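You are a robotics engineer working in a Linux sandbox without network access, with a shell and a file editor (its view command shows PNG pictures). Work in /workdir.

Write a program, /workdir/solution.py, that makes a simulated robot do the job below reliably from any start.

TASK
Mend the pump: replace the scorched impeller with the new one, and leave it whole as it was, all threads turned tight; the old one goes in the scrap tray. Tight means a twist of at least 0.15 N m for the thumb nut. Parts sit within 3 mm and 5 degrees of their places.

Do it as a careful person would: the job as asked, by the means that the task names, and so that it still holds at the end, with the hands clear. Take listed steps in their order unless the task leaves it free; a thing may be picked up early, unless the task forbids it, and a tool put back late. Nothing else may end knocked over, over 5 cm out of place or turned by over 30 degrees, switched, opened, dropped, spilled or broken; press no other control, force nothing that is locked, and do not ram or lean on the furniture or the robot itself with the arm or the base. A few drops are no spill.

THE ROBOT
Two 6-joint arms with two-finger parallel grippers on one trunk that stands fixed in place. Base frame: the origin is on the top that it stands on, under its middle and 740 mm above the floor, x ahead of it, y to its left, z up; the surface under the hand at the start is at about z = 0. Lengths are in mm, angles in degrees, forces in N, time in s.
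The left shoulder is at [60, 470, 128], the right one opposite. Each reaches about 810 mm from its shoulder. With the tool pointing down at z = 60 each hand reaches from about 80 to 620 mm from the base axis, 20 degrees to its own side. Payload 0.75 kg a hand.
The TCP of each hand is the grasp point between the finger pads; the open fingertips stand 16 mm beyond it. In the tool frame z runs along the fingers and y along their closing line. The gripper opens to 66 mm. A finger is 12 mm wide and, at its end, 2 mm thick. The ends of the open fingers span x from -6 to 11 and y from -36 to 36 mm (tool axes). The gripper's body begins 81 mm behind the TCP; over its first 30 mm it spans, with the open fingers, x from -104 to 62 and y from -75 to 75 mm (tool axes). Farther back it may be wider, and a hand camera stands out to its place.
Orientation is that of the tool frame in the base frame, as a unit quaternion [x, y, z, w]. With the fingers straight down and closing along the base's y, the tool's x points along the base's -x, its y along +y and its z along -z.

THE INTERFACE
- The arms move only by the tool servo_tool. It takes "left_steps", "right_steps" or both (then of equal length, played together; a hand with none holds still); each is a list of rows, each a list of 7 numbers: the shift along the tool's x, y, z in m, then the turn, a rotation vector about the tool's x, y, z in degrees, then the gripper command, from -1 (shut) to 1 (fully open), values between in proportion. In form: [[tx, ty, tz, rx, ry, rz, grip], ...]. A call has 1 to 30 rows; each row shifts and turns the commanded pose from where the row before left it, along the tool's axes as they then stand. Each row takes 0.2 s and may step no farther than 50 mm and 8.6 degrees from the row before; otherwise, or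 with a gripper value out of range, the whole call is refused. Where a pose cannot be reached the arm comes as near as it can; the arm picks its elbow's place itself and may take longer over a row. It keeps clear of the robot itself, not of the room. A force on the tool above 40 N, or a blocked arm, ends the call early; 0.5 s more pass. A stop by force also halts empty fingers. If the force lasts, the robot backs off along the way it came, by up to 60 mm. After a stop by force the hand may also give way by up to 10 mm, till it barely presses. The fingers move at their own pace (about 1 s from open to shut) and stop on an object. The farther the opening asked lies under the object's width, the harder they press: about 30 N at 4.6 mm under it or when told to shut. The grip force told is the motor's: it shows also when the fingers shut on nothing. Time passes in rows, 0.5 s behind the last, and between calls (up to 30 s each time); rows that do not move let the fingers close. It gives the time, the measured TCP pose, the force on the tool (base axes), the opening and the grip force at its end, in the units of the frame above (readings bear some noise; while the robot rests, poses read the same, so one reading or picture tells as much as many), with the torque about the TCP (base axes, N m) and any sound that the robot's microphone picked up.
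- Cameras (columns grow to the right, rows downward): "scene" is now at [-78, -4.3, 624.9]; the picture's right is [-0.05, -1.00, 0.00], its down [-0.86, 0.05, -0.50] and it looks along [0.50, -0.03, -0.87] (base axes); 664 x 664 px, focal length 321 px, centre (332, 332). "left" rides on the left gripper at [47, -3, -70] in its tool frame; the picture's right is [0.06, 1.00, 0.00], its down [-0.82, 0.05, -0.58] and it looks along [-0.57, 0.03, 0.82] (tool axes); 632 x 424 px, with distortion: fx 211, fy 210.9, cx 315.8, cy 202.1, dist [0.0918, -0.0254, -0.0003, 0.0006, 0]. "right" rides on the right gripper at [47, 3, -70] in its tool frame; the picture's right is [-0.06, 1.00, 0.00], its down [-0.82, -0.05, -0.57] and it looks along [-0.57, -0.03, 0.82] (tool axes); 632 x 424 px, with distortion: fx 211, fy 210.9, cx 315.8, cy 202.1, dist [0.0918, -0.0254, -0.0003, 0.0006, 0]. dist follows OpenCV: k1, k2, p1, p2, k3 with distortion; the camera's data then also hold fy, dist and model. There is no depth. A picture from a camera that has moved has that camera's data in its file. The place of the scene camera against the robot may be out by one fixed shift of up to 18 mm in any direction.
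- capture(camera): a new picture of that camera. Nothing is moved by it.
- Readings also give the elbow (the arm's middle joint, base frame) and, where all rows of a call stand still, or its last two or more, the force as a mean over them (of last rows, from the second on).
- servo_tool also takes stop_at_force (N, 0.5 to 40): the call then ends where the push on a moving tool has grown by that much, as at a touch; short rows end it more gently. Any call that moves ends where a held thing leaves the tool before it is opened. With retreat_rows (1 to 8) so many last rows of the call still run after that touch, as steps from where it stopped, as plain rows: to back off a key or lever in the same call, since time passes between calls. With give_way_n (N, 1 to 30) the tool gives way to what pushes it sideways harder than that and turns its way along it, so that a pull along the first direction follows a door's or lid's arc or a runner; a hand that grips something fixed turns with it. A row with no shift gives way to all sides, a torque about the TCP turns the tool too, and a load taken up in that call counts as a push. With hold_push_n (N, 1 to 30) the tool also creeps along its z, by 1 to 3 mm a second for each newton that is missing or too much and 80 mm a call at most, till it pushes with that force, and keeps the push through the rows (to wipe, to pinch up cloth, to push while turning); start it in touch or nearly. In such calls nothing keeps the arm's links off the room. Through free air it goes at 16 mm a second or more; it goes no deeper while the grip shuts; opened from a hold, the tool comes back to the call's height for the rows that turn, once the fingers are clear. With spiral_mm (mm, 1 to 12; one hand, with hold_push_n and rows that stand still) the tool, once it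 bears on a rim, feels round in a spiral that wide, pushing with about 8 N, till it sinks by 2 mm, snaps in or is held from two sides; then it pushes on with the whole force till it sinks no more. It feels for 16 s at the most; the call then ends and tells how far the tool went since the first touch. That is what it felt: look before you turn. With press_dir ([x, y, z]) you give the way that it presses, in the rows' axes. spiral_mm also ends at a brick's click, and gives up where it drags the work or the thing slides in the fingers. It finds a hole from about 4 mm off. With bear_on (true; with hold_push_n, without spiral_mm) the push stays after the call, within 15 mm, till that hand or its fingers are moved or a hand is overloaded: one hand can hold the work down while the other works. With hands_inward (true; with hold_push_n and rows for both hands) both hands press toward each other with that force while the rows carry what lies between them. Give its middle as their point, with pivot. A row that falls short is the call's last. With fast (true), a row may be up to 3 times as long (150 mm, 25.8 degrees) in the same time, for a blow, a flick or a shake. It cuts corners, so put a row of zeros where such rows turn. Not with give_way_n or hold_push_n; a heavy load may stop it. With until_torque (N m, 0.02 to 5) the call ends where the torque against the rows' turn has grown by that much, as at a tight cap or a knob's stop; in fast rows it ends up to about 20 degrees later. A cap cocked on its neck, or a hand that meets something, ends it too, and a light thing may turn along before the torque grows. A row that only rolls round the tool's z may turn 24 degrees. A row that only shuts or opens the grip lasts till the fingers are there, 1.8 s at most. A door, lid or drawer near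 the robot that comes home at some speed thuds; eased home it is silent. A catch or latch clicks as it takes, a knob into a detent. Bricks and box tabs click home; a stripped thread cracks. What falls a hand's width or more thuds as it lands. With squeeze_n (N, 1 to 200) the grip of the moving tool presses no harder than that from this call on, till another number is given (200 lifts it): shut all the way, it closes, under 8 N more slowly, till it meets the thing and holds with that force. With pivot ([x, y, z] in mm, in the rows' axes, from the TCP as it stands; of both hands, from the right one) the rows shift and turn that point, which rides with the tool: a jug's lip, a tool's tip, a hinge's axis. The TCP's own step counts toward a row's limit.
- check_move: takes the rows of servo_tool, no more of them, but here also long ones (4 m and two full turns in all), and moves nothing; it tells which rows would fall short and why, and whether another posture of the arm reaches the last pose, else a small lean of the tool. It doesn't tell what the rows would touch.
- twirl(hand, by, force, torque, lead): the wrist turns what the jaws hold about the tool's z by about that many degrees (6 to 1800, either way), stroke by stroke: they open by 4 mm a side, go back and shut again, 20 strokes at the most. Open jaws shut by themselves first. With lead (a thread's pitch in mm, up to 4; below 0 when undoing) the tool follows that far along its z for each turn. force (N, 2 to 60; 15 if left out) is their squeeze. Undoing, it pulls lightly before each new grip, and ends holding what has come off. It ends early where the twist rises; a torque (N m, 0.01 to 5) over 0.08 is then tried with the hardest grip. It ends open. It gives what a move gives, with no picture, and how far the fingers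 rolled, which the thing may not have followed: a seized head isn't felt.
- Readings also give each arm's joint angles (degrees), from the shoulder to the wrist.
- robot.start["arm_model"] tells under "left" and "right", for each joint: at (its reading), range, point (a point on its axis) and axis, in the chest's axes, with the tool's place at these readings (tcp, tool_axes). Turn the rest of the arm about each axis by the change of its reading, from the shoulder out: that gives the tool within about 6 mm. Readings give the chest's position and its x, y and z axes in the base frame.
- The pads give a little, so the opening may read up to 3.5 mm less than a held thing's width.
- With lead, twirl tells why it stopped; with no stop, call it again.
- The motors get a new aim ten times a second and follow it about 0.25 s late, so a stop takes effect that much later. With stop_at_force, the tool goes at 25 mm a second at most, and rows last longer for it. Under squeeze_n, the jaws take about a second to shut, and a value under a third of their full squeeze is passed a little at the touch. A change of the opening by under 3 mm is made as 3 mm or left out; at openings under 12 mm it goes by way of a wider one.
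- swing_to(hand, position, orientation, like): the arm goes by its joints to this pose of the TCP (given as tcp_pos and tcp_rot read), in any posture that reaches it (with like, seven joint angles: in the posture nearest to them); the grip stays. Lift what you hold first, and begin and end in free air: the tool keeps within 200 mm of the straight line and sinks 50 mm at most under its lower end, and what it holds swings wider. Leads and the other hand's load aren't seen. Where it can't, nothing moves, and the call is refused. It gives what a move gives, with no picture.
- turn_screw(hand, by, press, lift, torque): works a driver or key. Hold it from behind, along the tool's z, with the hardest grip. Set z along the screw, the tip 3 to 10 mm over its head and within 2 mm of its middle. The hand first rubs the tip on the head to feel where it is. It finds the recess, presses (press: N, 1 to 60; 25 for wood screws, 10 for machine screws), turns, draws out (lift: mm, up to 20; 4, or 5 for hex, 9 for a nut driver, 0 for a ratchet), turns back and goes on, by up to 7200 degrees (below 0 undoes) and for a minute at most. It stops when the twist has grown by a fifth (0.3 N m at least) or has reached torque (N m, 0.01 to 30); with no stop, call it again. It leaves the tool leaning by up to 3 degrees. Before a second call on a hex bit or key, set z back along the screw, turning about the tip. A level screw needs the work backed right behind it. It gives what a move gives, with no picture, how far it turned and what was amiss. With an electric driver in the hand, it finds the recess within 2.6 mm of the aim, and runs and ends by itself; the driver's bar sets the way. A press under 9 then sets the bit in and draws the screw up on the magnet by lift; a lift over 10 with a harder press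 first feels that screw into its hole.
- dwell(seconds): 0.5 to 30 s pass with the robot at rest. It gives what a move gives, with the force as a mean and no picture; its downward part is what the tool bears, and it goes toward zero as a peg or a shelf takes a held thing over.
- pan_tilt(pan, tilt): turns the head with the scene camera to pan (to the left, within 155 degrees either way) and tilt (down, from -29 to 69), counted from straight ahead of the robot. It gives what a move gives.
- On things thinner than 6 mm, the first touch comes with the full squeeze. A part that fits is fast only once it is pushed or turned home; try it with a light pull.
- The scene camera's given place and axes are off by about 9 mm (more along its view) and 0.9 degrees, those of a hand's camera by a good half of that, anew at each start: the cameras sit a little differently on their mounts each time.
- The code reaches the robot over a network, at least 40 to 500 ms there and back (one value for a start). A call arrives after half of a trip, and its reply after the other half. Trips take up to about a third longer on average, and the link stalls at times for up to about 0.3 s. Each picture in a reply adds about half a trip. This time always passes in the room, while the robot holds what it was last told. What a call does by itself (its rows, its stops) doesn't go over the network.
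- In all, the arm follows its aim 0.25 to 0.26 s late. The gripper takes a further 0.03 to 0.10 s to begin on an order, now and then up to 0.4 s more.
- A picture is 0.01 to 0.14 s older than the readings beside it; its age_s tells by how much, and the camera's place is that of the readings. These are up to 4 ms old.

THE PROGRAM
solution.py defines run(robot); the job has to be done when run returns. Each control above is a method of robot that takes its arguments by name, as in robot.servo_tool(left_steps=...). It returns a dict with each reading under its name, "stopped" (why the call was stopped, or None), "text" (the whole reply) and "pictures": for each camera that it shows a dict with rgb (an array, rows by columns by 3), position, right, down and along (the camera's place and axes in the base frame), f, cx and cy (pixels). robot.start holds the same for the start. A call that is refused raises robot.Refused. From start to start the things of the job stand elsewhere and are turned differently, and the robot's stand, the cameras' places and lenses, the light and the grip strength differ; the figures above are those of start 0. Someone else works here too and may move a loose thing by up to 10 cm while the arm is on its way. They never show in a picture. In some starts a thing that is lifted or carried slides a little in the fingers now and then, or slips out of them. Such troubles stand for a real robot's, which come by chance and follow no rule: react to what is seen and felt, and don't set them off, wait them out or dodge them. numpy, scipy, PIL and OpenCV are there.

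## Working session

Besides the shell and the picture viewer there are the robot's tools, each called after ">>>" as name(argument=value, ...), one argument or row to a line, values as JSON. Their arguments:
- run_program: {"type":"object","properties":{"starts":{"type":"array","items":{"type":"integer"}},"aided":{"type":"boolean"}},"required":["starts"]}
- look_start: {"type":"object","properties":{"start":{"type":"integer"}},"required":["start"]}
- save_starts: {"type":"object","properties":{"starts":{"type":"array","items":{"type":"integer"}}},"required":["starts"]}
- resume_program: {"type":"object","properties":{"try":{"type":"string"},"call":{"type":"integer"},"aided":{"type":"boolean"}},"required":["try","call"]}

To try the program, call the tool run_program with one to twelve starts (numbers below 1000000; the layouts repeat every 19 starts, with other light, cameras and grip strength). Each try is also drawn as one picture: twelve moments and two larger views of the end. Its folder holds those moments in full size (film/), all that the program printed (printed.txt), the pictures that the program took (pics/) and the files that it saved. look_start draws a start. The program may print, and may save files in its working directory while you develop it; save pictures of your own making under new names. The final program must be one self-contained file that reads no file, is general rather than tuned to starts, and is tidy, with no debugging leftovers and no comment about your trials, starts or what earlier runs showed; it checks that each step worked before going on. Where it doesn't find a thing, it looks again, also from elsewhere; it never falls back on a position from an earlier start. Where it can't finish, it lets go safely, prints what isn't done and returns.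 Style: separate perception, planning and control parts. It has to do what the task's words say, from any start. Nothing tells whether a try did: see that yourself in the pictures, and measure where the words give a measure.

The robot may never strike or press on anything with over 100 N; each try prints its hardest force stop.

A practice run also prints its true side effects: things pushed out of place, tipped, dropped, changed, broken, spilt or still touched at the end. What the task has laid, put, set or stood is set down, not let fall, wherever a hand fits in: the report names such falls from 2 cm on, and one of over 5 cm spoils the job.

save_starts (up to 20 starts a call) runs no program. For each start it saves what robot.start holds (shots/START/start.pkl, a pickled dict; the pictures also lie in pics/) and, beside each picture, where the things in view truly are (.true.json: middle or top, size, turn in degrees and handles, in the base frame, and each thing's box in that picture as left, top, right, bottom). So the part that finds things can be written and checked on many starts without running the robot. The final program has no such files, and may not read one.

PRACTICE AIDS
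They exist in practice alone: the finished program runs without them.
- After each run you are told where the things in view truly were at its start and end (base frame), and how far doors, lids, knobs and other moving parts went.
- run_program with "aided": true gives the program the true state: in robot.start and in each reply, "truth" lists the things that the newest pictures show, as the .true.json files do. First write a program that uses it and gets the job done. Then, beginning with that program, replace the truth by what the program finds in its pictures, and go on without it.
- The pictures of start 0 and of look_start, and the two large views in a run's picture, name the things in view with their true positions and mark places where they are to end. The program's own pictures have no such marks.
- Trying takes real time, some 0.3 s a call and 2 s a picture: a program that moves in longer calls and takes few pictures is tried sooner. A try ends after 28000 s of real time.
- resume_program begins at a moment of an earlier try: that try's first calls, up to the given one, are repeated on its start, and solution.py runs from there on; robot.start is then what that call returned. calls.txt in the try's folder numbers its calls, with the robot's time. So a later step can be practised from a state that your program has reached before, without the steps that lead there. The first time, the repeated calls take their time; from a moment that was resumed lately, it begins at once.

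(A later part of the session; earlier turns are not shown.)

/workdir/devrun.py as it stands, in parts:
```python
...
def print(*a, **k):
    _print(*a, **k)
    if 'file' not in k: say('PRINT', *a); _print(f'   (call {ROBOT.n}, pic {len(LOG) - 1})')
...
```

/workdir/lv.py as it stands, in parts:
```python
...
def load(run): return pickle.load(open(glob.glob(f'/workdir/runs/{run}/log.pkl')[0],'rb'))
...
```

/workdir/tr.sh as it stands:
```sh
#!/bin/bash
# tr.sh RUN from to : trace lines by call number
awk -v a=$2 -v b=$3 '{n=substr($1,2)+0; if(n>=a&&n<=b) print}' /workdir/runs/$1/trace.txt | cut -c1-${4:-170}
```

>>> run_program(
  starts=[136,138,139,140,141,143,144,145,146,122,123,124],
  aided=true,
)

```text
start 136: the program ran to its end; ended at 573 s after 285 calls; force stops 0; side effects: none; picture: runs/064_start136/film.png
truly, at the start (base frame, mm): pump housing middle [273.0, -130.0, 113.0], turned -90.0 degrees; new impeller middle [158.0, -56.0, 13.0], turned -51.0 degrees; thumb nut middle [327.0, -130.0, 118.0], turned -90.0 degrees; thumb nut middle [259.0, -86.0, 118.0], turned -90.0 degrees; thumb nut middle [259.0, -173.0, 118.0], turned -90.0 degrees; pump scrap top [281.0, -345.0, 15.0], turned -90.0 degrees; scrap tray middle [281.0, -345.0, 25.0], turned -90.0 degrees; pump leaflet middle [611.0, -400.0, 133.0], turned -90.0 degrees; pump motor middle [280.0, -130.0, 67.0], turned -90.0 degrees; pump job board middle [341.0, -130.0, 17.0], turned -90.0 degrees
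truly, at the end (base frame, mm): pump housing middle [362.0, 92.0, 38.0], turned -84.0 degrees; new impeller middle [158.0, -56.0, 9.0], turned -51.0 degrees; thumb nut middle [416.0, -190.0, 18.0], turned 177.0 degrees; thumb nut middle [376.0, -251.0, 18.0], turned 148.0 degrees; thumb nut middle [448.0, -133.0, 18.0], turned -176.0 degrees; scorched impeller middle [279.0, -130.0, 98.0], turned -90.0 degrees; pump scrap top [281.0, -345.0, 15.0], turned -90.0 degrees; pump motor middle [280.0, -130.0, 67.0], turned -90.0 degrees; pump job board middle [341.0, -130.0, 17.0], turned -90.0 degrees; scrap tray middle [281.0, -345.0, 25.0], turned -90.0 degrees
0 find the pump call 0 | FAULT [('over', 4, 17, 56), ('over', 5, 11, 54), ('over', 6, 4, 11)]
1 take off nut 1 call 12 | 2 take off nut 2 call 72 | 3 take off nut 3 call 130 | 4 take off the housing call 191 | the housing slipped out of the fingers; trying again
   (call 222, pic 66)
the right arm was stopped: out of reach; trying again
   (call 245, pic 74)
the right arm was stopped: out of reach; trying again
   (call 250, pic 74)
the right arm was stopped: out of reach; trying again
   (call 255, pic 74)
the right arm was stopped: out of reach; trying again
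   (call 260, pic 74)
the right arm was stopped: out of reach; trying again
   (call 265, pic 74)
the right arm was stopped: out of reach; trying again
   (call 270, pic 74)
the right arm was stopped: out of reach; trying again
   (call 275, pic 74)
the right arm was stopped: out of reach; trying again
   (call 280, pic 74)
GIVING UP the right arm was stopped: out of reach
   (call 285, pic 74)

start 138: the program ran to its end; ended at 1609 s after 754 calls; force stops 0; side effects: none; picture: runs/064_start138/film.png
truly, at the start (base frame, mm): pump housing middle [273.0, 20.0, 113.0], turned -90.0 degrees; new impeller middle [246.0, 152.0, 20.0], turned -61.0 degrees; thumb nut middle [327.0, 20.0, 118.0], turned -90.0 degrees; thumb nut middle [259.0, 63.0, 118.0], turned -90.0 degrees; thumb nut middle [259.0, -24.0, 118.0], turned -90.0 degrees; scorched impeller middle [279.0, 20.0, 98.0], turned -90.0 degrees; pump scrap top [281.0, -195.0, 15.0], turned -90.0 degrees; pump motor middle [280.0, 20.0, 67.0], turned -90.0 degrees; scrap tray middle [281.0, -195.0, 25.0], turned -90.0 degrees; pump job board middle [341.0, 20.0, 17.0], turned -90.0 degrees; pump leaflet middle [617.0, -272.0, 133.0], turned -89.0 degrees
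truly, at the end (base frame, mm): pump housing middle [272.0, 18.0, 113.0], turned -89.0 degrees; new impeller middle [278.0, 18.0, 98.0], turned -89.0 degrees; thumb nut middle [424.0, 61.0, 18.0], turned -165.0 degrees; thumb nut middle [264.0, 229.0, 18.0], turned -159.0 degrees; thumb nut middle [285.0, 293.0, 18.0], turned -158.0 degrees; scorched impeller middle [282.0, -199.0, 24.0], turned 78.0 degrees; pump scrap top [281.0, -195.0, 15.0], turned -90.0 degrees; pump motor middle [279.0, 18.0, 67.0], turned -89.0 degrees; pump job board middle [341.0, 20.0, 17.0], turned -90.0 degrees; scrap tray middle [281.0, -195.0, 25.0], turned -90.0 degrees; pump leaflet middle [617.0, -272.0, 133.0], turned -89.0 degrees
0 find the pump call 0 | FAULT [('over', 4, -41, 8), ('over', 5, -18, -52), ('over', 6, 27, 3)]
1 take off nut 1 call 12 | 2 take off nut 2 call 96 | 3 take off nut 3 call 164 | 4 take off the housing call 253 | the housing slipped out of the fingers; trying again
   (call 289, pic 66)
the housing does not stay put; trying again
   (call 320, pic 78)
the housing does not stay put; trying again
   (call 356, pic 92)
the housing does not stay put; trying again
   (call 388, pic 104)
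5 put the scorched impeller in the tray call 500 | the scorched impeller slipped out of the fingers; trying again
   (call 551, pic 140)
6 fit the new impeller call 588 | the new impeller slipped out of the fingers; trying again
   (call 608, pic 153)
7 put the housing back call 684 | DONE 1608.5 1912
   (call 754, pic 202)

start 139: the program ran to its end; ended at 1406 s after 731 calls; force stops 0; side effects: none; picture: runs/064_start139/film.png
truly, at the start (base frame, mm): pump housing middle [273.0, -130.0, 113.0], turned -90.0 degrees; new impeller middle [231.0, 47.0, 20.0], turned 16.0 degrees; thumb nut middle [327.0, -130.0, 118.0], turned -90.0 degrees; thumb nut middle [259.0, -86.0, 118.0], turned -90.0 degrees; thumb nut middle [259.0, -173.0, 118.0], turned -90.0 degrees; pump scrap top [281.0, -345.0, 15.0], turned -90.0 degrees; scrap tray middle [281.0, -345.0, 25.0], turned -90.0 degrees; pump leaflet middle [617.0, -405.0, 133.0], turned -90.0 degrees; pump motor middle [280.0, -130.0, 67.0], turned -90.0 degrees; pump job board middle [341.0, -130.0, 17.0], turned -90.0 degrees
truly, at the end (base frame, mm): pump housing middle [272.0, -134.0, 113.0], turned -90.0 degrees; new impeller middle [277.0, -135.0, 98.0], turned 0.0 degrees; thumb nut middle [426.0, -154.0, 18.0], turned -9.0 degrees; thumb nut middle [386.0, -231.0, 18.0], turned -17.0 degrees; scorched impeller middle [281.0, -345.0, 24.0], turned -45.0 degrees; pump scrap top [281.0, -345.0, 15.0], turned -90.0 degrees; pump motor middle [278.0, -135.0, 67.0], turned -90.0 degrees; pump job board middle [341.0, -130.0, 17.0], turned -90.0 degrees; scrap tray middle [281.0, -345.0, 25.0], turned -90.0 degrees; pump leaflet middle [617.0, -405.0, 133.0], turned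 -90.0 degrees
0 find the pump call 0 | FAULT [('over', 4, -36, -23), ('over', 5, 7, -21), ('over', 6, 37, 39)]
1 take off nut 1 call 12 | 2 take off nut 2 call 76 | 3 take off nut 3 call 141 | 4 take off the housing call 210 | the housing slipped out of the fingers; trying again
   (call 242, pic 68)
the housing does not stay put; trying again
   (call 294, pic 92)
5 put the scorched impeller in the tray call 410 | the scorched impeller slipped out of the fingers; trying again
   (call 441, pic 130)
6 fit the new impeller call 476 | the new impeller slipped out of the fingers; trying again
   (call 504, pic 143)
7 put the housing back call 672 | DONE 1405.5 1597
   (call 731, pic 208)

start 140: the program ran to its end; ended at 962 s after 563 calls; force stops 0; side effects: none; picture: runs/064_start140/film.png
truly, at the start (base frame, mm): pump housing middle [273.0, 20.0, 113.0], turned -90.0 degrees; new impeller middle [240.0, 134.0, 20.0], turned -135.0 degrees; thumb nut middle [327.0, 20.0, 118.0], turned -90.0 degrees; thumb nut middle [259.0, 64.0, 118.0], turned -90.0 degrees; thumb nut middle [259.0, -23.0, 118.0], turned -90.0 degrees; pump scrap top [281.0, -195.0, 15.0], turned -90.0 degrees; pump motor middle [280.0, 20.0, 67.0], turned -90.0 degrees; scrap tray middle [281.0, -195.0, 25.0], turned -90.0 degrees; pump job board middle [341.0, 20.0, 17.0], turned -90.0 degrees; pump leaflet middle [613.0, -257.0, 133.0], turned -90.0 degrees
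truly, at the end (base frame, mm): pump housing middle [369.0, 178.0, 39.0], turned -32.0 degrees; new impeller middle [321.0, 136.0, 32.0], turned -148.0 degrees; thumb nut middle [426.0, 54.0, 18.0], turned 71.0 degrees; thumb nut middle [265.0, 225.0, 18.0], turned -147.0 degrees; thumb nut middle [292.0, 285.0, 18.0], turned -168.0 degrees; scorched impeller middle [280.0, -192.0, 24.0], turned -91.0 degrees; pump scrap top [281.0, -195.0, 15.0], turned -90.0 degrees; pump motor middle [278.0, 20.0, 67.0], turned -90.0 degrees; pump job board middle [341.0, 20.0, 17.0], turned -90.0 degrees; scrap tray middle [281.0, -195.0, 25.0], turned -90.0 degrees; pump leaflet middle [613.0, -257.0, 133.0], turned -90.0 degrees
0 find the pump call 0 | FAULT [('over', 4, -23, -16), ('over', 5, 54, 9), ('over', 6, 18, 47)]
1 take off nut 1 call 12 | the thumb nut slipped out of the fingers; trying again
   (call 82, pic 24)
2 take off nut 2 call 194 | 3 take off nut 3 call 260 | 4 take off the housing call 338 | the housing slipped out of the fingers; trying again
   (call 370, pic 88)
5 put the scorched impeller in the tray call 488 | 6 fit the new impeller call 537 | the new impeller slipped out of the fingers; trying again
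   (call 553, pic 125)
GIVING UP the new impeller is out of reach
   (call 563, pic 128)

start 141: the program ran to its end; ended at 909 s after 608 calls; force stops 0; side effects: none; picture: runs/064_start141/film.png
truly, at the start (base frame, mm): pump housing middle [273.0, 20.0, 113.0], turned -90.0 degrees; new impeller middle [163.0, 106.0, 14.0], turned -151.0 degrees; thumb nut middle [327.0, 20.0, 118.0], turned -90.0 degrees; thumb nut middle [259.0, 64.0, 118.0], turned -90.0 degrees; thumb nut middle [259.0, -23.0, 118.0], turned -90.0 degrees; pump scrap top [281.0, -195.0, 15.0], turned -90.0 degrees; pump motor middle [280.0, 20.0, 67.0], turned -90.0 degrees; scrap tray middle [281.0, -195.0, 25.0], turned -90.0 degrees; pump job board middle [341.0, 20.0, 17.0], turned -90.0 degrees; pump leaflet middle [617.0, -255.0, 133.0], turned -91.0 degrees
truly, at the end (base frame, mm): pump housing middle [272.0, 18.0, 113.0], turned -88.0 degrees; new impeller middle [277.0, 19.0, 98.0], turned 2.0 degrees; thumb nut middle [424.0, 57.0, 18.0], turned 26.0 degrees; thumb nut middle [228.0, 273.0, 18.0], turned 42.0 degrees; thumb nut middle [291.0, 288.0, 18.0], turned 27.0 degrees; scorched impeller middle [261.0, -203.0, 24.0], turned -31.0 degrees; pump scrap top [281.0, -195.0, 15.0], turned -90.0 degrees; pump motor middle [278.0, 19.0, 67.0], turned -88.0 degrees; pump job board middle [341.0, 20.0, 17.0], turned -90.0 degrees; scrap tray middle [281.0, -195.0, 25.0], turned -90.0 degrees; pump leaflet middle [617.0, -255.0, 133.0], turned -91.0 degrees
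0 find the pump call 0 | FAULT [('over', 4, -63, -20), ('over', 5, 17, 57), ('over', 6, -37, 4)]
1 take off nut 1 call 12 | 2 take off nut 2 call 96 | 3 take off nut 3 call 163 | 4 take off the housing call 243 | the housing slipped out of the fingers; trying again
   (call 276, pic 69)
5 put the scorched impeller in the tray call 327 | the scorched impeller slipped out of the fingers; trying again
   (call 366, pic 87)
6 fit the new impeller call 373 | the new impeller slipped out of the fingers; trying again
   (call 393, pic 94)
7 put the housing back call 525 | DONE 909.0 1083
   (call 608, pic 157)

start 143: the program ran to its end; ended at 1444 s after 791 calls; force stops 0; side effects: none; picture: runs/064_start143/film.png
truly, at the start (base frame, mm): pump housing middle [273.0, -30.0, 113.0], turned -90.0 degrees; new impeller middle [201.0, 143.0, 20.0], turned 131.0 degrees; thumb nut middle [327.0, -30.0, 118.0], turned -90.0 degrees; thumb nut middle [259.0, 14.0, 118.0], turned -90.0 degrees; thumb nut middle [259.0, -73.0, 118.0], turned -90.0 degrees; scorched impeller middle [279.0, -30.0, 98.0], turned -90.0 degrees; pump scrap top [281.0, -245.0, 15.0], turned -90.0 degrees; pump motor middle [280.0, -30.0, 67.0], turned -90.0 degrees; scrap tray middle [281.0, -245.0, 25.0], turned -90.0 degrees; pump job board middle [341.0, -30.0, 17.0], turned -90.0 degrees; pump leaflet middle [611.0, -300.0, 133.0], turned -90.0 degrees
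truly, at the end (base frame, mm): pump housing middle [422.0, -140.0, 39.0], turned 61.0 degrees; new impeller middle [426.0, -49.0, 20.0], turned -61.0 degrees; thumb nut middle [408.0, -261.0, 18.0], turned 155.0 degrees; thumb nut middle [409.0, -331.0, 18.0], turned -52.0 degrees; thumb nut middle [459.0, -290.0, 18.0], turned -9.0 degrees; scorched impeller middle [280.0, -240.0, 24.0], turned -89.0 degrees; pump scrap top [281.0, -245.0, 15.0], turned -90.0 degrees; pump job board middle [341.0, -30.0, 17.0], turned -90.0 degrees; pump motor middle [280.0, -30.0, 67.0], turned -90.0 degrees; scrap tray middle [281.0, -245.0, 25.0], turned -90.0 degrees; pump leaflet middle [611.0, -300.0, 133.0], turned -90.0 degrees
0 find the pump call 0 | FAULT [('over', 4, 20, 21), ('over', 5, -41, -40), ('over', 6, -28, -2)]
1 take off nut 1 call 12 | 2 take off nut 2 call 88 | 3 take off nut 3 call 168 | 4 take off the housing call 239 | the housing slipped out of the fingers; trying again
   (call 270, pic 69)
the housing does not stay put; trying again
   (call 323, pic 89)
the right arm was stopped: out of reach; trying again
   (call 370, pic 104)
the right arm was stopped: out of reach; trying again
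   (call 371, pic 104)
the right arm was stopped: out of reach; trying again
   (call 372, pic 104)
the right arm was stopped: out of reach; trying again
   (call 373, pic 104)
5 put the scorched impeller in the tray call 451 | the scorched impeller slipped out of the fingers; trying again
   (call 482, pic 125)
6 fit the new impeller call 521 | the new impeller slipped out of the fingers; trying again
   (call 540, pic 138)
GIVING UP the new impeller cannot be taken by its top
   (call 791, pic 188)

start 144: the program ran to its end; ended at 2698 s after 1236 calls; force stops 0; side effects: none; picture: runs/064_start144/film.png
truly, at the start (base frame, mm): pump housing middle [273.0, 20.0, 113.0], turned -90.0 degrees; new impeller middle [195.0, 158.0, 20.0], turned 23.0 degrees; thumb nut middle [327.0, 20.0, 118.0], turned -90.0 degrees; thumb nut middle [259.0, 63.0, 118.0], turned -90.0 degrees; thumb nut middle [259.0, -24.0, 118.0], turned -90.0 degrees; pump scrap top [281.0, -195.0, 15.0], turned -90.0 degrees; scrap tray middle [281.0, -195.0, 25.0], turned -90.0 degrees; pump motor middle [280.0, 20.0, 67.0], turned -90.0 degrees; pump job board middle [341.0, 20.0, 17.0], turned -90.0 degrees; pump leaflet middle [621.0, -285.0, 133.0], turned -90.0 degrees
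truly, at the end (base frame, mm): pump housing middle [273.0, 20.0, 113.0], turned -89.0 degrees; new impeller middle [279.0, 20.0, 98.0], turned -179.0 degrees; thumb nut middle [425.0, 57.0, 18.0], turned -155.0 degrees; thumb nut middle [263.0, 227.0, 18.0], turned 36.0 degrees; thumb nut middle [293.0, 286.0, 18.0], turned -146.0 degrees; scorched impeller middle [281.0, -196.0, 24.0], turned -180.0 degrees; pump scrap top [281.0, -195.0, 15.0], turned -90.0 degrees; pump motor middle [280.0, 20.0, 67.0], turned -89.0 degrees; pump job board middle [341.0, 20.0, 17.0], turned -90.0 degrees; scrap tray middle [281.0, -195.0, 25.0], turned -90.0 degrees; pump leaflet middle [621.0, -285.0, 133.0], turned -90.0 degrees
0 find the pump call 0 | FAULT [('over', 4, -31, 0), ('over', 5, 39, 7), ('over', 6, 16, -8)]
1 take off nut 1 call 12 | 2 take off nut 2 call 75 | 3 take off nut 3 call 145 | 4 take off the housing call 215 | the housing slipped out of the fingers; trying again
   (call 255, pic 67)
5 put the scorched impeller in the tray call 310 | the scorched impeller slipped out of the fingers; trying again
   (call 351, pic 88)
the scorched impeller does not stay put; trying again
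   (call 413, pic 115)
the scorched impeller does not stay put; trying again
   (call 480, pic 145)
the scorched impeller does not stay put; trying again
   (call 542, pic 173)
the scorched impeller does not stay put; trying again
   (call 600, pic 199)
the scorched impeller does not stay put; trying again
   (call 662, pic 226)
the scorched impeller does not stay put; trying again
   (call 726, pic 253)
the scorched impeller does not stay put; trying again
   (call 792, pic 281)
6 fit the new impeller call 854 | the new impeller slipped out of the fingers; trying again
   (call 876, pic 300)
7 put the housing back call 1163 | DONE 2697.8 2514
   (call 1236, pic 396)

start 145: the program ran to its end; ended at 999 s after 559 calls; force stops 0; side effects: none; picture: runs/064_start145/film.png
truly, at the start (base frame, mm): pump housing middle [273.0, 20.0, 113.0], turned -90.0 degrees; new impeller middle [221.0, 175.0, 20.0], turned -66.0 degrees; thumb nut middle [327.0, 20.0, 118.0], turned -90.0 degrees; thumb nut middle [259.0, 64.0, 118.0], turned -90.0 degrees; thumb nut middle [259.0, -23.0, 118.0], turned -90.0 degrees; scorched impeller middle [279.0, 20.0, 98.0], turned -90.0 degrees; pump scrap top [281.0, -195.0, 15.0], turned -90.0 degrees; pump motor middle [280.0, 20.0, 67.0], turned -90.0 degrees; scrap tray middle [281.0, -195.0, 25.0], turned -90.0 degrees; pump job board middle [341.0, 20.0, 17.0], turned -90.0 degrees; pump leaflet middle [611.0, -250.0, 133.0], turned -90.0 degrees
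truly, at the end (base frame, mm): pump housing middle [273.0, 19.0, 113.0], turned -90.0 degrees; new impeller middle [279.0, 20.0, 98.0], turned -90.0 degrees; thumb nut middle [425.0, 65.0, 18.0], turned -161.0 degrees; thumb nut middle [254.0, 245.0, 18.0], turned -167.0 degrees; thumb nut middle [303.0, 295.0, 18.0], turned -159.0 degrees; scorched impeller middle [280.0, -195.0, 24.0], turned 179.0 degrees; pump scrap top [281.0, -195.0, 15.0], turned -90.0 degrees; pump motor middle [280.0, 20.0, 67.0], turned -90.0 degrees; pump job board middle [341.0, 20.0, 17.0], turned -90.0 degrees; scrap tray middle [281.0, -195.0, 25.0], turned -90.0 degrees; pump leaflet middle [611.0, -250.0, 133.0], turned -90.0 degrees
0 find the pump call 0 | FAULT [('over', 4, -57, -35), ('over', 5, -10, 23), ('over', 6, 7, 13)]
1 take off nut 1 call 12 | 2 take off nut 2 call 96 | 3 take off nut 3 call 162 | 4 take off the housing call 247 | the housing slipped out of the fingers; trying again
   (call 279, pic 66)
5 put the scorched impeller in the tray call 314 | the scorched impeller slipped out of the fingers; trying again
   (call 349, pic 82)
6 fit the new impeller call 387 | the new impeller slipped out of the fingers; trying again
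   (call 405, pic 95)
7 put the housing back call 481 | DONE 998.5 1067
   (call 559, pic 146)

start 146: the program ran to its end; ended at 908 s after 586 calls; force stops 0; side effects: none; picture: runs/064_start146/film.png
truly, at the start (base frame, mm): pump housing middle [273.0, 20.0, 113.0], turned -90.0 degrees; new impeller middle [265.0, 252.0, 20.0], turned 124.0 degrees; thumb nut middle [327.0, 20.0, 118.0], turned -90.0 degrees; thumb nut middle [259.0, 64.0, 118.0], turned -90.0 degrees; thumb nut middle [259.0, -23.0, 118.0], turned -90.0 degrees; pump scrap top [281.0, -195.0, 15.0], turned -90.0 degrees; pump motor middle [280.0, 20.0, 67.0], turned -90.0 degrees; scrap tray middle [281.0, -195.0, 25.0], turned -90.0 degrees; pump job board middle [341.0, 20.0, 17.0], turned -90.0 degrees; pump leaflet middle [615.0, -150.0, 133.0], turned -89.0 degrees
truly, at the end (base frame, mm): pump housing middle [271.0, 18.0, 113.0], turned -89.0 degrees; new impeller middle [277.0, 18.0, 98.0], turned -179.0 degrees; thumb nut middle [425.0, 57.0, 18.0], turned -156.0 degrees; thumb nut middle [327.0, 296.0, 18.0], turned 40.0 degrees; thumb nut middle [413.0, 291.0, 18.0], turned -133.0 degrees; scorched impeller middle [281.0, -193.0, 24.0], turned -91.0 degrees; pump scrap top [281.0, -195.0, 15.0], turned -90.0 degrees; pump motor middle [277.0, 18.0, 67.0], turned -89.0 degrees; pump job board middle [341.0, 20.0, 17.0], turned -90.0 degrees; scrap tray middle [281.0, -195.0, 25.0], turned -90.0 degrees; pump leaflet middle [615.0, -150.0, 133.0], turned -89.0 degrees
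0 find the pump call 0 | FAULT [('over', 4, 14, -22), ('over', 5, 23, 24), ('over', 6, 16, 44)]
1 take off nut 1 call 12 | 2 take off nut 2 call 91 | 3 take off nut 3 call 161 | 4 take off the housing call 244 | the housing slipped out of the fingers; trying again
   (call 284, pic 69)
5 put the scorched impeller in the tray call 355 | 6 fit the new impeller call 403 | the new impeller slipped out of the fingers; trying again
   (call 424, pic 99)
7 put the housing back call 501 | DONE 907.7 977
   (call 586, pic 150)

start 122: the program ran to its end; ended at 938 s after 579 calls; force stops 0; side effects: none; picture: runs/064_start122/film.png
truly, at the start (base frame, mm): pump housing middle [273.0, 20.0, 113.0], turned -90.0 degrees; new impeller middle [164.0, 106.0, 14.0], turned -151.0 degrees; thumb nut middle [327.0, 20.0, 118.0], turned -90.0 degrees; thumb nut middle [259.0, 63.0, 118.0], turned -90.0 degrees; thumb nut middle [259.0, -24.0, 118.0], turned -90.0 degrees; pump scrap top [281.0, -195.0, 15.0], turned -90.0 degrees; scrap tray middle [281.0, -195.0, 25.0], turned -90.0 degrees; pump motor middle [280.0, 20.0, 67.0], turned -90.0 degrees; pump job board middle [341.0, 20.0, 17.0], turned -90.0 degrees; pump leaflet middle [617.0, -256.0, 133.0], turned -91.0 degrees
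truly, at the end (base frame, mm): pump housing middle [271.0, 18.0, 113.0], turned -89.0 degrees; new impeller middle [277.0, 18.0, 98.0], turned 1.0 degrees; thumb nut middle [422.0, 63.0, 18.0], turned -155.0 degrees; thumb nut middle [240.0, 224.0, 18.0], turned -170.0 degrees; thumb nut middle [277.0, 283.0, 18.0], turned -156.0 degrees; scorched impeller middle [292.0, -185.0, 24.0], turned -91.0 degrees; pump scrap top [281.0, -195.0, 15.0], turned -90.0 degrees; pump motor middle [278.0, 18.0, 67.0], turned -89.0 degrees; pump job board middle [341.0, 20.0, 17.0], turned -90.0 degrees; scrap tray middle [281.0, -195.0, 25.0], turned -90.0 degrees; pump leaflet middle [617.0, -256.0, 133.0], turned -91.0 degrees
0 find the pump call 0 | FAULT [('over', 4, -8, 48), ('over', 5, 11, -9), ('over', 6, 19, 25)]
1 take off nut 1 call 12 | 2 take off nut 2 call 80 | 3 take off nut 3 call 144 | 4 take off the housing call 227 | the housing slipped out of the fingers; trying again
   (call 262, pic 66)
5 put the scorched impeller in the tray call 301 | the scorched impeller slipped out of the fingers; trying again
   (call 339, pic 83)
6 fit the new impeller call 378 | the new impeller slipped out of the fingers; trying again
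   (call 401, pic 97)
7 put the housing back call 508 | DONE 937.4 1084
   (call 579, pic 155)

start 123: the program ran to its end; ended at 945 s after 391 calls; force stops 0; side effects: pump housing is still touched; picture: runs/064_start123/film.png
truly, at the start (base frame, mm): pump housing middle [273.0, 20.0, 113.0], turned -90.0 degrees; new impeller middle [170.0, -21.0, 15.0], turned -163.0 degrees; thumb nut middle [327.0, 20.0, 118.0], turned -90.0 degrees; thumb nut middle [259.0, 64.0, 118.0], turned -90.0 degrees; thumb nut middle [259.0, -23.0, 118.0], turned -90.0 degrees; scorched impeller middle [279.0, 20.0, 98.0], turned -90.0 degrees; pump scrap top [281.0, -195.0, 15.0], turned -90.0 degrees; scrap tray middle [281.0, -195.0, 25.0], turned -90.0 degrees; pump motor middle [280.0, 20.0, 67.0], turned -90.0 degrees; pump job board middle [341.0, 20.0, 17.0], turned -90.0 degrees; pump leaflet middle [618.0, -232.0, 133.0], turned -89.0 degrees
truly, at the end (base frame, mm): pump housing middle [265.0, 122.0, 136.0], turned -124.0 degrees; new impeller middle [170.0, -21.0, 15.0], turned -163.0 degrees; thumb nut middle [425.0, 58.0, 18.0], turned -144.0 degrees; thumb nut middle [262.0, 226.0, 18.0], turned -149.0 degrees; scorched impeller middle [279.0, 21.0, 98.0], turned -89.0 degrees; pump scrap top [281.0, -195.0, 15.0], turned -90.0 degrees; pump motor middle [280.0, 21.0, 67.0], turned -89.0 degrees; pump job board middle [341.0, 20.0, 17.0], turned -90.0 degrees; scrap tray middle [281.0, -195.0, 25.0], turned -90.0 degrees; pump leaflet middle [618.0, -232.0, 133.0], turned -89.0 degrees
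0 find the pump call 0 | FAULT [('over', 4, -9, 57), ('over', 5, 4, -16), ('over', 6, -43, -3)]
1 take off nut 1 call 12 | 2 take off nut 2 call 96 | 3 take off nut 3 call 159 | 4 take off the housing call 233 | the housing slipped out of the fingers; trying again
   (call 264, pic 67)
the housing does not stay put; trying again
   (call 311, pic 87)
the left arm was stopped: out of reach; trying again
   (call 342, pic 97)
the left arm was stopped: out of reach; trying again
   (call 346, pic 97)
the left arm was stopped: out of reach; trying again
   (call 350, pic 97)
the left arm was stopped: out of reach; trying again
   (call 354, pic 97)
the left arm was stopped: out of reach; trying again
   (call 358, pic 97)
the left arm was stopped: out of reach; trying again
   (call 389, pic 103)
the left arm was stopped: out of reach; trying again
   (call 390, pic 103)
GIVING UP the left arm was stopped: out of reach
   (call 391, pic 103)

start 124: the program ran to its end; ended at 3176 s after 763 calls; force stops 0; side effects: pump motor was pushed out of place; picture: runs/064_start124/film.png
truly, at the start (base frame, mm): pump housing middle [273.0, -30.0, 113.0], turned -90.0 degrees; new impeller middle [201.0, 143.0, 20.0], turned 131.0 degrees; thumb nut middle [327.0, -30.0, 118.0], turned -90.0 degrees; thumb nut middle [259.0, 14.0, 118.0], turned -90.0 degrees; thumb nut middle [259.0, -73.0, 118.0], turned -90.0 degrees; pump scrap top [281.0, -245.0, 15.0], turned -90.0 degrees; scrap tray middle [281.0, -245.0, 25.0], turned -90.0 degrees; pump motor middle [280.0, -30.0, 67.0], turned -90.0 degrees; pump job board middle [341.0, -30.0, 17.0], turned -90.0 degrees; pump leaflet middle [611.0, -300.0, 133.0], turned -90.0 degrees
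truly, at the end (base frame, mm): pump housing middle [262.0, -255.0, 112.0], turned -170.0 degrees; new impeller middle [201.0, 143.0, 20.0], turned 131.0 degrees; thumb nut middle [409.0, -267.0, 18.0], turned 135.0 degrees; thumb nut middle [429.0, -328.0, 18.0], turned 135.0 degrees; thumb nut middle [427.0, -43.0, 18.0], turned -165.0 degrees; scorched impeller middle [264.0, -211.0, 98.0], turned 178.0 degrees; pump scrap top [240.0, -326.0, 15.0], turned -92.0 degrees; pump leaflet middle [611.0, -300.0, 133.0], turned -90.0 degrees; pump motor middle [264.0, -212.0, 67.0], turned 178.0 degrees; scrap tray middle [240.0, -326.0, 25.0], turned -92.0 degrees; pump job board middle [341.0, -30.0, 17.0], turned -90.0 degrees
0 find the pump call 0 | FAULT [('over', 4, 33, -1), ('over', 5, -12, -31), ('over', 6, 12, 3)]
1 take off nut 1 call 12 | 2 take off nut 2 call 83 | 3 take off nut 3 call 154 | 4 take off the housing call 221 | the housing slipped out of the fingers; trying again
   (call 257, pic 67)
the housing does not stay put; trying again
   (call 360, pic 109)
the housing does not stay put; trying again
   (call 429, pic 139)
the housing does not stay put; trying again
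   (call 484, pic 162)
the housing does not stay put; trying again
   (call 552, pic 189)
the housing does not stay put; trying again
   (call 592, pic 205)
the housing does not stay put; trying again
   (call 643, pic 227)
the housing does not stay put; trying again
   (call 702, pic 252)
GIVING UP the housing is not found
   (call 763, pic 277)
```

```bash
cd /workdir; ./tr.sh 064_start136 222 256 230 | grep -v "  pump\|colour"; python - <<'E'
import pickle
for run in ('064_start136','064_start143','064_start123'):
    C=pickle.load(open(f'runs/{run}/calls.pkl','rb'))
    for n,name,k,r in C:
        if 'out of reach' in r['text']:
            side='left' if 'left_steps' in k else 'right'
            print(run,n,len(k[side+'_steps']),[l for l in r['text'].split('\n') if 'out of reach' in l][0][55:],r[side+'_tcp_pos'],r[side+'_joint angles'])
E
```

```text
[222 t419 p66] PRINT the housing slipped out of the fingers; trying again
[222 t419 p66] RECOVER
[224 t421 p66]   roll 1 (0, 30.1) True twist 0.01 r tip [321.94 -60.89 182.39] F[-2.3 -2.  -1.5] gap 30.0
[225 t424 p66]   follow 12 r tip [322.13 -60.46 226.5 ] F[-3.6 -5.8 -2.9] gap 30.0 err [ 0.18  0.4  -0.89] j [ 58.  30.  44.  -1. 107.  60.]
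[225 t424 p66] PICK_UP
[225 t424 p66] ENGAGE
[225 t424 p66] REST
[226 t425 p66]   roll 1 (0, 42) True twist -0.04 r tip [322.38 -59.93 227.02] F[-3.2 -4.1 -2.9] gap 42.2
[227 t428 p66]   follow 7 r tip [323.24 -61.23 111.03] F[1.5 1.6 1.5] gap 42.2 err [ 1.04 -0.08 -1.97] j [58. 27. 71. -1. 82. 35.]
[228 t428 p67]     find housing 0.78 73 [ 523.31 -261.23   84.6   -87.98 -121.27   -6.27]
[228 t428 p67]     find housing 0.62 152 [ 309.54 -107.41   58.19  -96.07  -44.38  -86.9 ]
[228 t428 p67] SEARCH
[228 t428 p67] REST
[228 t428 p67] REST
[229 t437 p67]   follow 19 r tip [ 266.7  -388.31  233.04] F[-0.3  0.2 -2.3] gap 42.2 err [-3.63  1.42  3.04] j [ 22. -27. 112.   0.  93.  23.]
[230 t437 p68] ENGAGE
[230 t437 p68] REST
[231 t439 p68]   roll 1 (0, 14) True twist 0.01 l tip [265.85 390.21 232.81] F[-0.6 -0.9 -0.8] gap 14.1
[233 t440 p69]   roll 1 (0, 40) True twist -0.01 l tip [265.85 390.21 232.81] F[ 0.4 -0.4 -0.5] gap 40.3
[235 t441 p70]   roll 1 (0, 66.0) True twist 0.0 l tip [265.86 390.23 232.81] F[-0.3  0.5  0. ] gap 66.1
[236 t441 p71] fingers 0.99 [ 2.16 -0.37 -4.6  -0.12  0.01  0.29]
[237 t447 p71]   follow 21 l tip [280.17  -7.82 161.32] F[-2.4  5.6 -2.2] gap 66.1 err [ 0.49 -0.04 -6.68] j [ 65.  38.  42.  -0. 100.  65.]
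[239 t449 p72]   follow 7 l tip [376.53  85.74 172.88] F[-1.8  1.5 -2.1] gap 66.1 err [  1.09  -0.28 -11.12] j [51. 31. 52. -2. 98. 49.]
[240 t449 p73]     find housing 0.79 212 [ 371.82  106.     62.8    -1.77 -145.58   31.06]
[240 t449 p73]     find housing 0.72 100 [305.33 -62.86  81.52  88.7   53.86  88.69]
[240 t449 p73] ENGAGE
[240 t449 p73] REST
[241 t460 p73]   follow 17 l tip [267.91 388.73 233.62] F[ 0.4 -0.3 -2.1] gap 66.1 err [-2.39 -1.11  3.61] j [ 23. -26. 112.  -1.  93.  20.]
[242 t466 p73]   follow 23 r tip [417.08  15.6   75.68] F[-4.3 -3.5  1. ] gap 42.2 err [ 1.32 -1.47 -4.29] j [ 34.  55.  58.  76.  81. -72.]
[243 t466 p74]     track housing 0.63 147 [-8.49 -4.77 -4.44 -1.49  1.26 -0.24]
[243 t466 p74] ENGAGE
[243 t466 p74] REST
[245 t482 p74] PRINT the right arm was stopped: out of reach; trying again
[245 t482 p74] RECOVER
[247 t484 p74]   roll 1 (0, 52.2) True twist -0.12 r tip [265.12 100.68  80.88] F[-0.6  3.4 -0.2] gap 52.1
[248 t487 p74]   follow 12 r tip [264.31 100.7  120.16] F[-0.4 -0.5 -1.7] gap 52.1 err [-0.8  -0.04 -5.7 ] j [ 91.  57.  55. -88.  88.  86.]
[248 t487 p74] PICK_UP
[248 t487 p74] ENGAGE
[248 t487 p74] REST
[249 t491 p74]   roll 1 (0, 42) True twist 0.04 r tip [264.29 101.5  123.45] F[ 0.4  1.6 -1.7] gap 42.2
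[250 t493 p74] PRINT the right arm was stopped: out of reach; trying again
[250 t493 p74] RECOVER
[252 t495 p74]   roll 1 (0, 52.2) True twist -0.07 r tip [260.59 103.58  89.73] F[-0.3  0.9  0.3] gap 52.1
[253 t498 p74]   follow 12 r tip [259.88 104.25 125.63] F[-0.7  0.4 -1.2] gap 52.1 err [-0.71  0.64 -9.09] j [ 92.  57.  55. -88.  88.  86.]
[253 t498 p74] PICK_UP
[253 t498 p74] ENGAGE
[253 t498 p74] REST
[254 t503 p74]   roll 1 (0, 42) True twist 0.04 r tip [259.59 104.58 128.23] F[ 0.1  1.  -1.8] gap 42.2
[255 t504 p74] PRINT the right arm was stopped: out of reach; trying again
[255 t504 p74] RECOVER
064_start136 245 19 an: row 19 (row 19: the arm would meet the robot's body; short by 7.0 mm and 0.0 degrees) [249.4, 99.5, 82.0] [91.0, 61.1, 0.0, 54.1, -87.7, 87.8, 90.5]
064_start136 250 6 an: row 6 (row 6: the arm would meet the robot's body; short by 7.0 mm and 0.0 degrees) [245.0, 102.1, 90.0] [91.5, 60.2, 0.0, 54.3, -87.7, 87.7, 90.5]
064_start136 255 6 an: row 6 (row 6: the arm would meet the robot's body; short by 7.0 mm and 0.0 degrees) [246.3, 99.8, 86.0] [91.3, 60.3, 0.0, 55.3, -87.9, 87.6, 90.4]
064_start136 260 6 an: row 6 (row 6: the arm would meet the robot's body; short by 7.0 mm and 0.0 degrees) [246.7, 101.4, 86.8] [91.3, 60.6, 0.0, 54.3, -87.7, 87.6, 90.7]
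064_start136 265 6 an: row 6 (row 6: the arm would meet the robot's body; short by 7.0 mm and 0.0 degrees) [246.9, 101.3, 86.4] [91.3, 60.7, 0.0, 54.2, -87.7, 87.6, 90.4]
064_start136 270 6 an: row 6 (row 6: the arm would meet the robot's body; short by 6.0 mm and 0.0 degrees) [246.2, 100.9, 84.7] [91.3, 60.8, 0.0, 54.3, -87.8, 87.8, 90.9]
064_start136 275 6 an: row 6 (row 6: the arm would meet the robot's body; short by 5.0 mm and 0.0 degrees) [246.7, 102.0, 84.8] [91.3, 60.7, 0.0, 54.4, -87.9, 87.5, 91.4]
064_start136 280 6 an: row 6 (row 6: the arm would meet the robot's body; short by 7.0 mm and 0.0 degrees) [247.0, 101.2, 86.4] [91.3, 60.7, 0.0, 54.2, -87.8, 87.7, 90.3]
064_start136 285 6 an: row 6 (row 6: the arm would meet the robot's body; short by 6.0 mm and 0.0 degrees) [246.1, 100.7, 85.7] [91.3, 60.6, 0.0, 54.5, -87.8, 87.7, 91.0]
064_start143 370 30 an: row 16 (row 16: joint 5 at its end (1 is at the shoulder); short by 12.0 mm and 8.0 degrees) [297.0, -42.4, 200.6] [56.3, 47.5, 0.0, 22.8, 14.4, 125.7, -145.8]
064_start143 371 29 an: row 2 (row 2: joint 5 at its end (1 is at the shoulder); short by 5.0 mm and 0.0 degrees) [296.7, -43.0, 199.4] [56.3, 47.3, 0.0, 23.5, 14.4, 125.4, -145.8]
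064_start143 372 28 an: row 2 (row 2: joint 5 at its end (1 is at the shoulder); short by 7.0 mm and 0.0 degrees) [296.4, -43.6, 200.5] [56.2, 47.2, 0.0, 23.5, 14.4, 125.7, -145.8]
064_start143 373 28 an: row 7 (row 7: joint 5 at its end (1 is at the shoulder); short by 12.0 mm and 6.0 degrees) [301.2, -73.2, 230.6] [50.5, 40.5, 0.0, 32.1, 24.0, 125.6, -145.7]
064_start123 342 30 n: row 12 (row 12: joint 5 at its end (1 is at the shoulder); short by 11.0 mm and 5.0 degrees) [293.0, 144.0, 122.8] [48.8, 42.0, 0.0, 58.1, 14.0, 125.3, 6.4]
064_start123 346 30 n: row 2 (row 2: joint 5 at its end (1 is at the shoulder); short by 18.0 mm and 7.0 degrees) [292.0, 143.7, 139.6] [49.1, 39.7, 0.0, 57.9, 13.5, 125.6, 5.7]
064_start123 350 30 n: row 3 (row 3: joint 5 at its end (1 is at the shoulder); short by 5.0 mm and 2.0 degrees) [284.9, 145.6, 155.5] [52.6, 36.6, 0.0, 58.9, 6.4, 125.6, -3.0]
064_start123 354 30 n: row 5 (row 5: joint 5 at its end (1 is at the shoulder); short by 6.0 mm and 2.0 degrees) [271.4, 155.0, 159.9] [57.6, 33.9, 0.0, 63.2, -3.5, 125.5, -15.4]
064_start123 358 30 n: row 5 (row 5: joint 5 at its end (1 is at the shoulder); short by 6.0 mm and 5.0 degrees) [260.2, 163.7, 171.7] [61.9, 30.8, 0.0, 67.3, -11.5, 125.5, -25.9]
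064_start123 389 30 n: row 5 (row 5: joint 6 at its end (1 is at the shoulder); short by 4.0 mm and 0.0 degrees) [228.0, 178.0, 140.6] [86.3, -7.2, 0.0, 156.7, -122.0, 61.7, -175.1]
064_start123 390 29 n: row 2 (row 2: joint 6 at its end (1 is at the shoulder); short by 7.0 mm and 0.0 degrees) [227.5, 176.6, 150.8] [86.0, -9.4, 0.0, 156.6, -122.6, 60.7, -175.4]
064_start123 391 29 n: row 2 (row 2: joint 6 at its end (1 is at the shoulder); short by 6.0 mm and 0.0 degrees) [227.4, 176.4, 159.4] [85.9, -11.1, 0.0, 156.4, -122.7, 60.4, -175.2]
```

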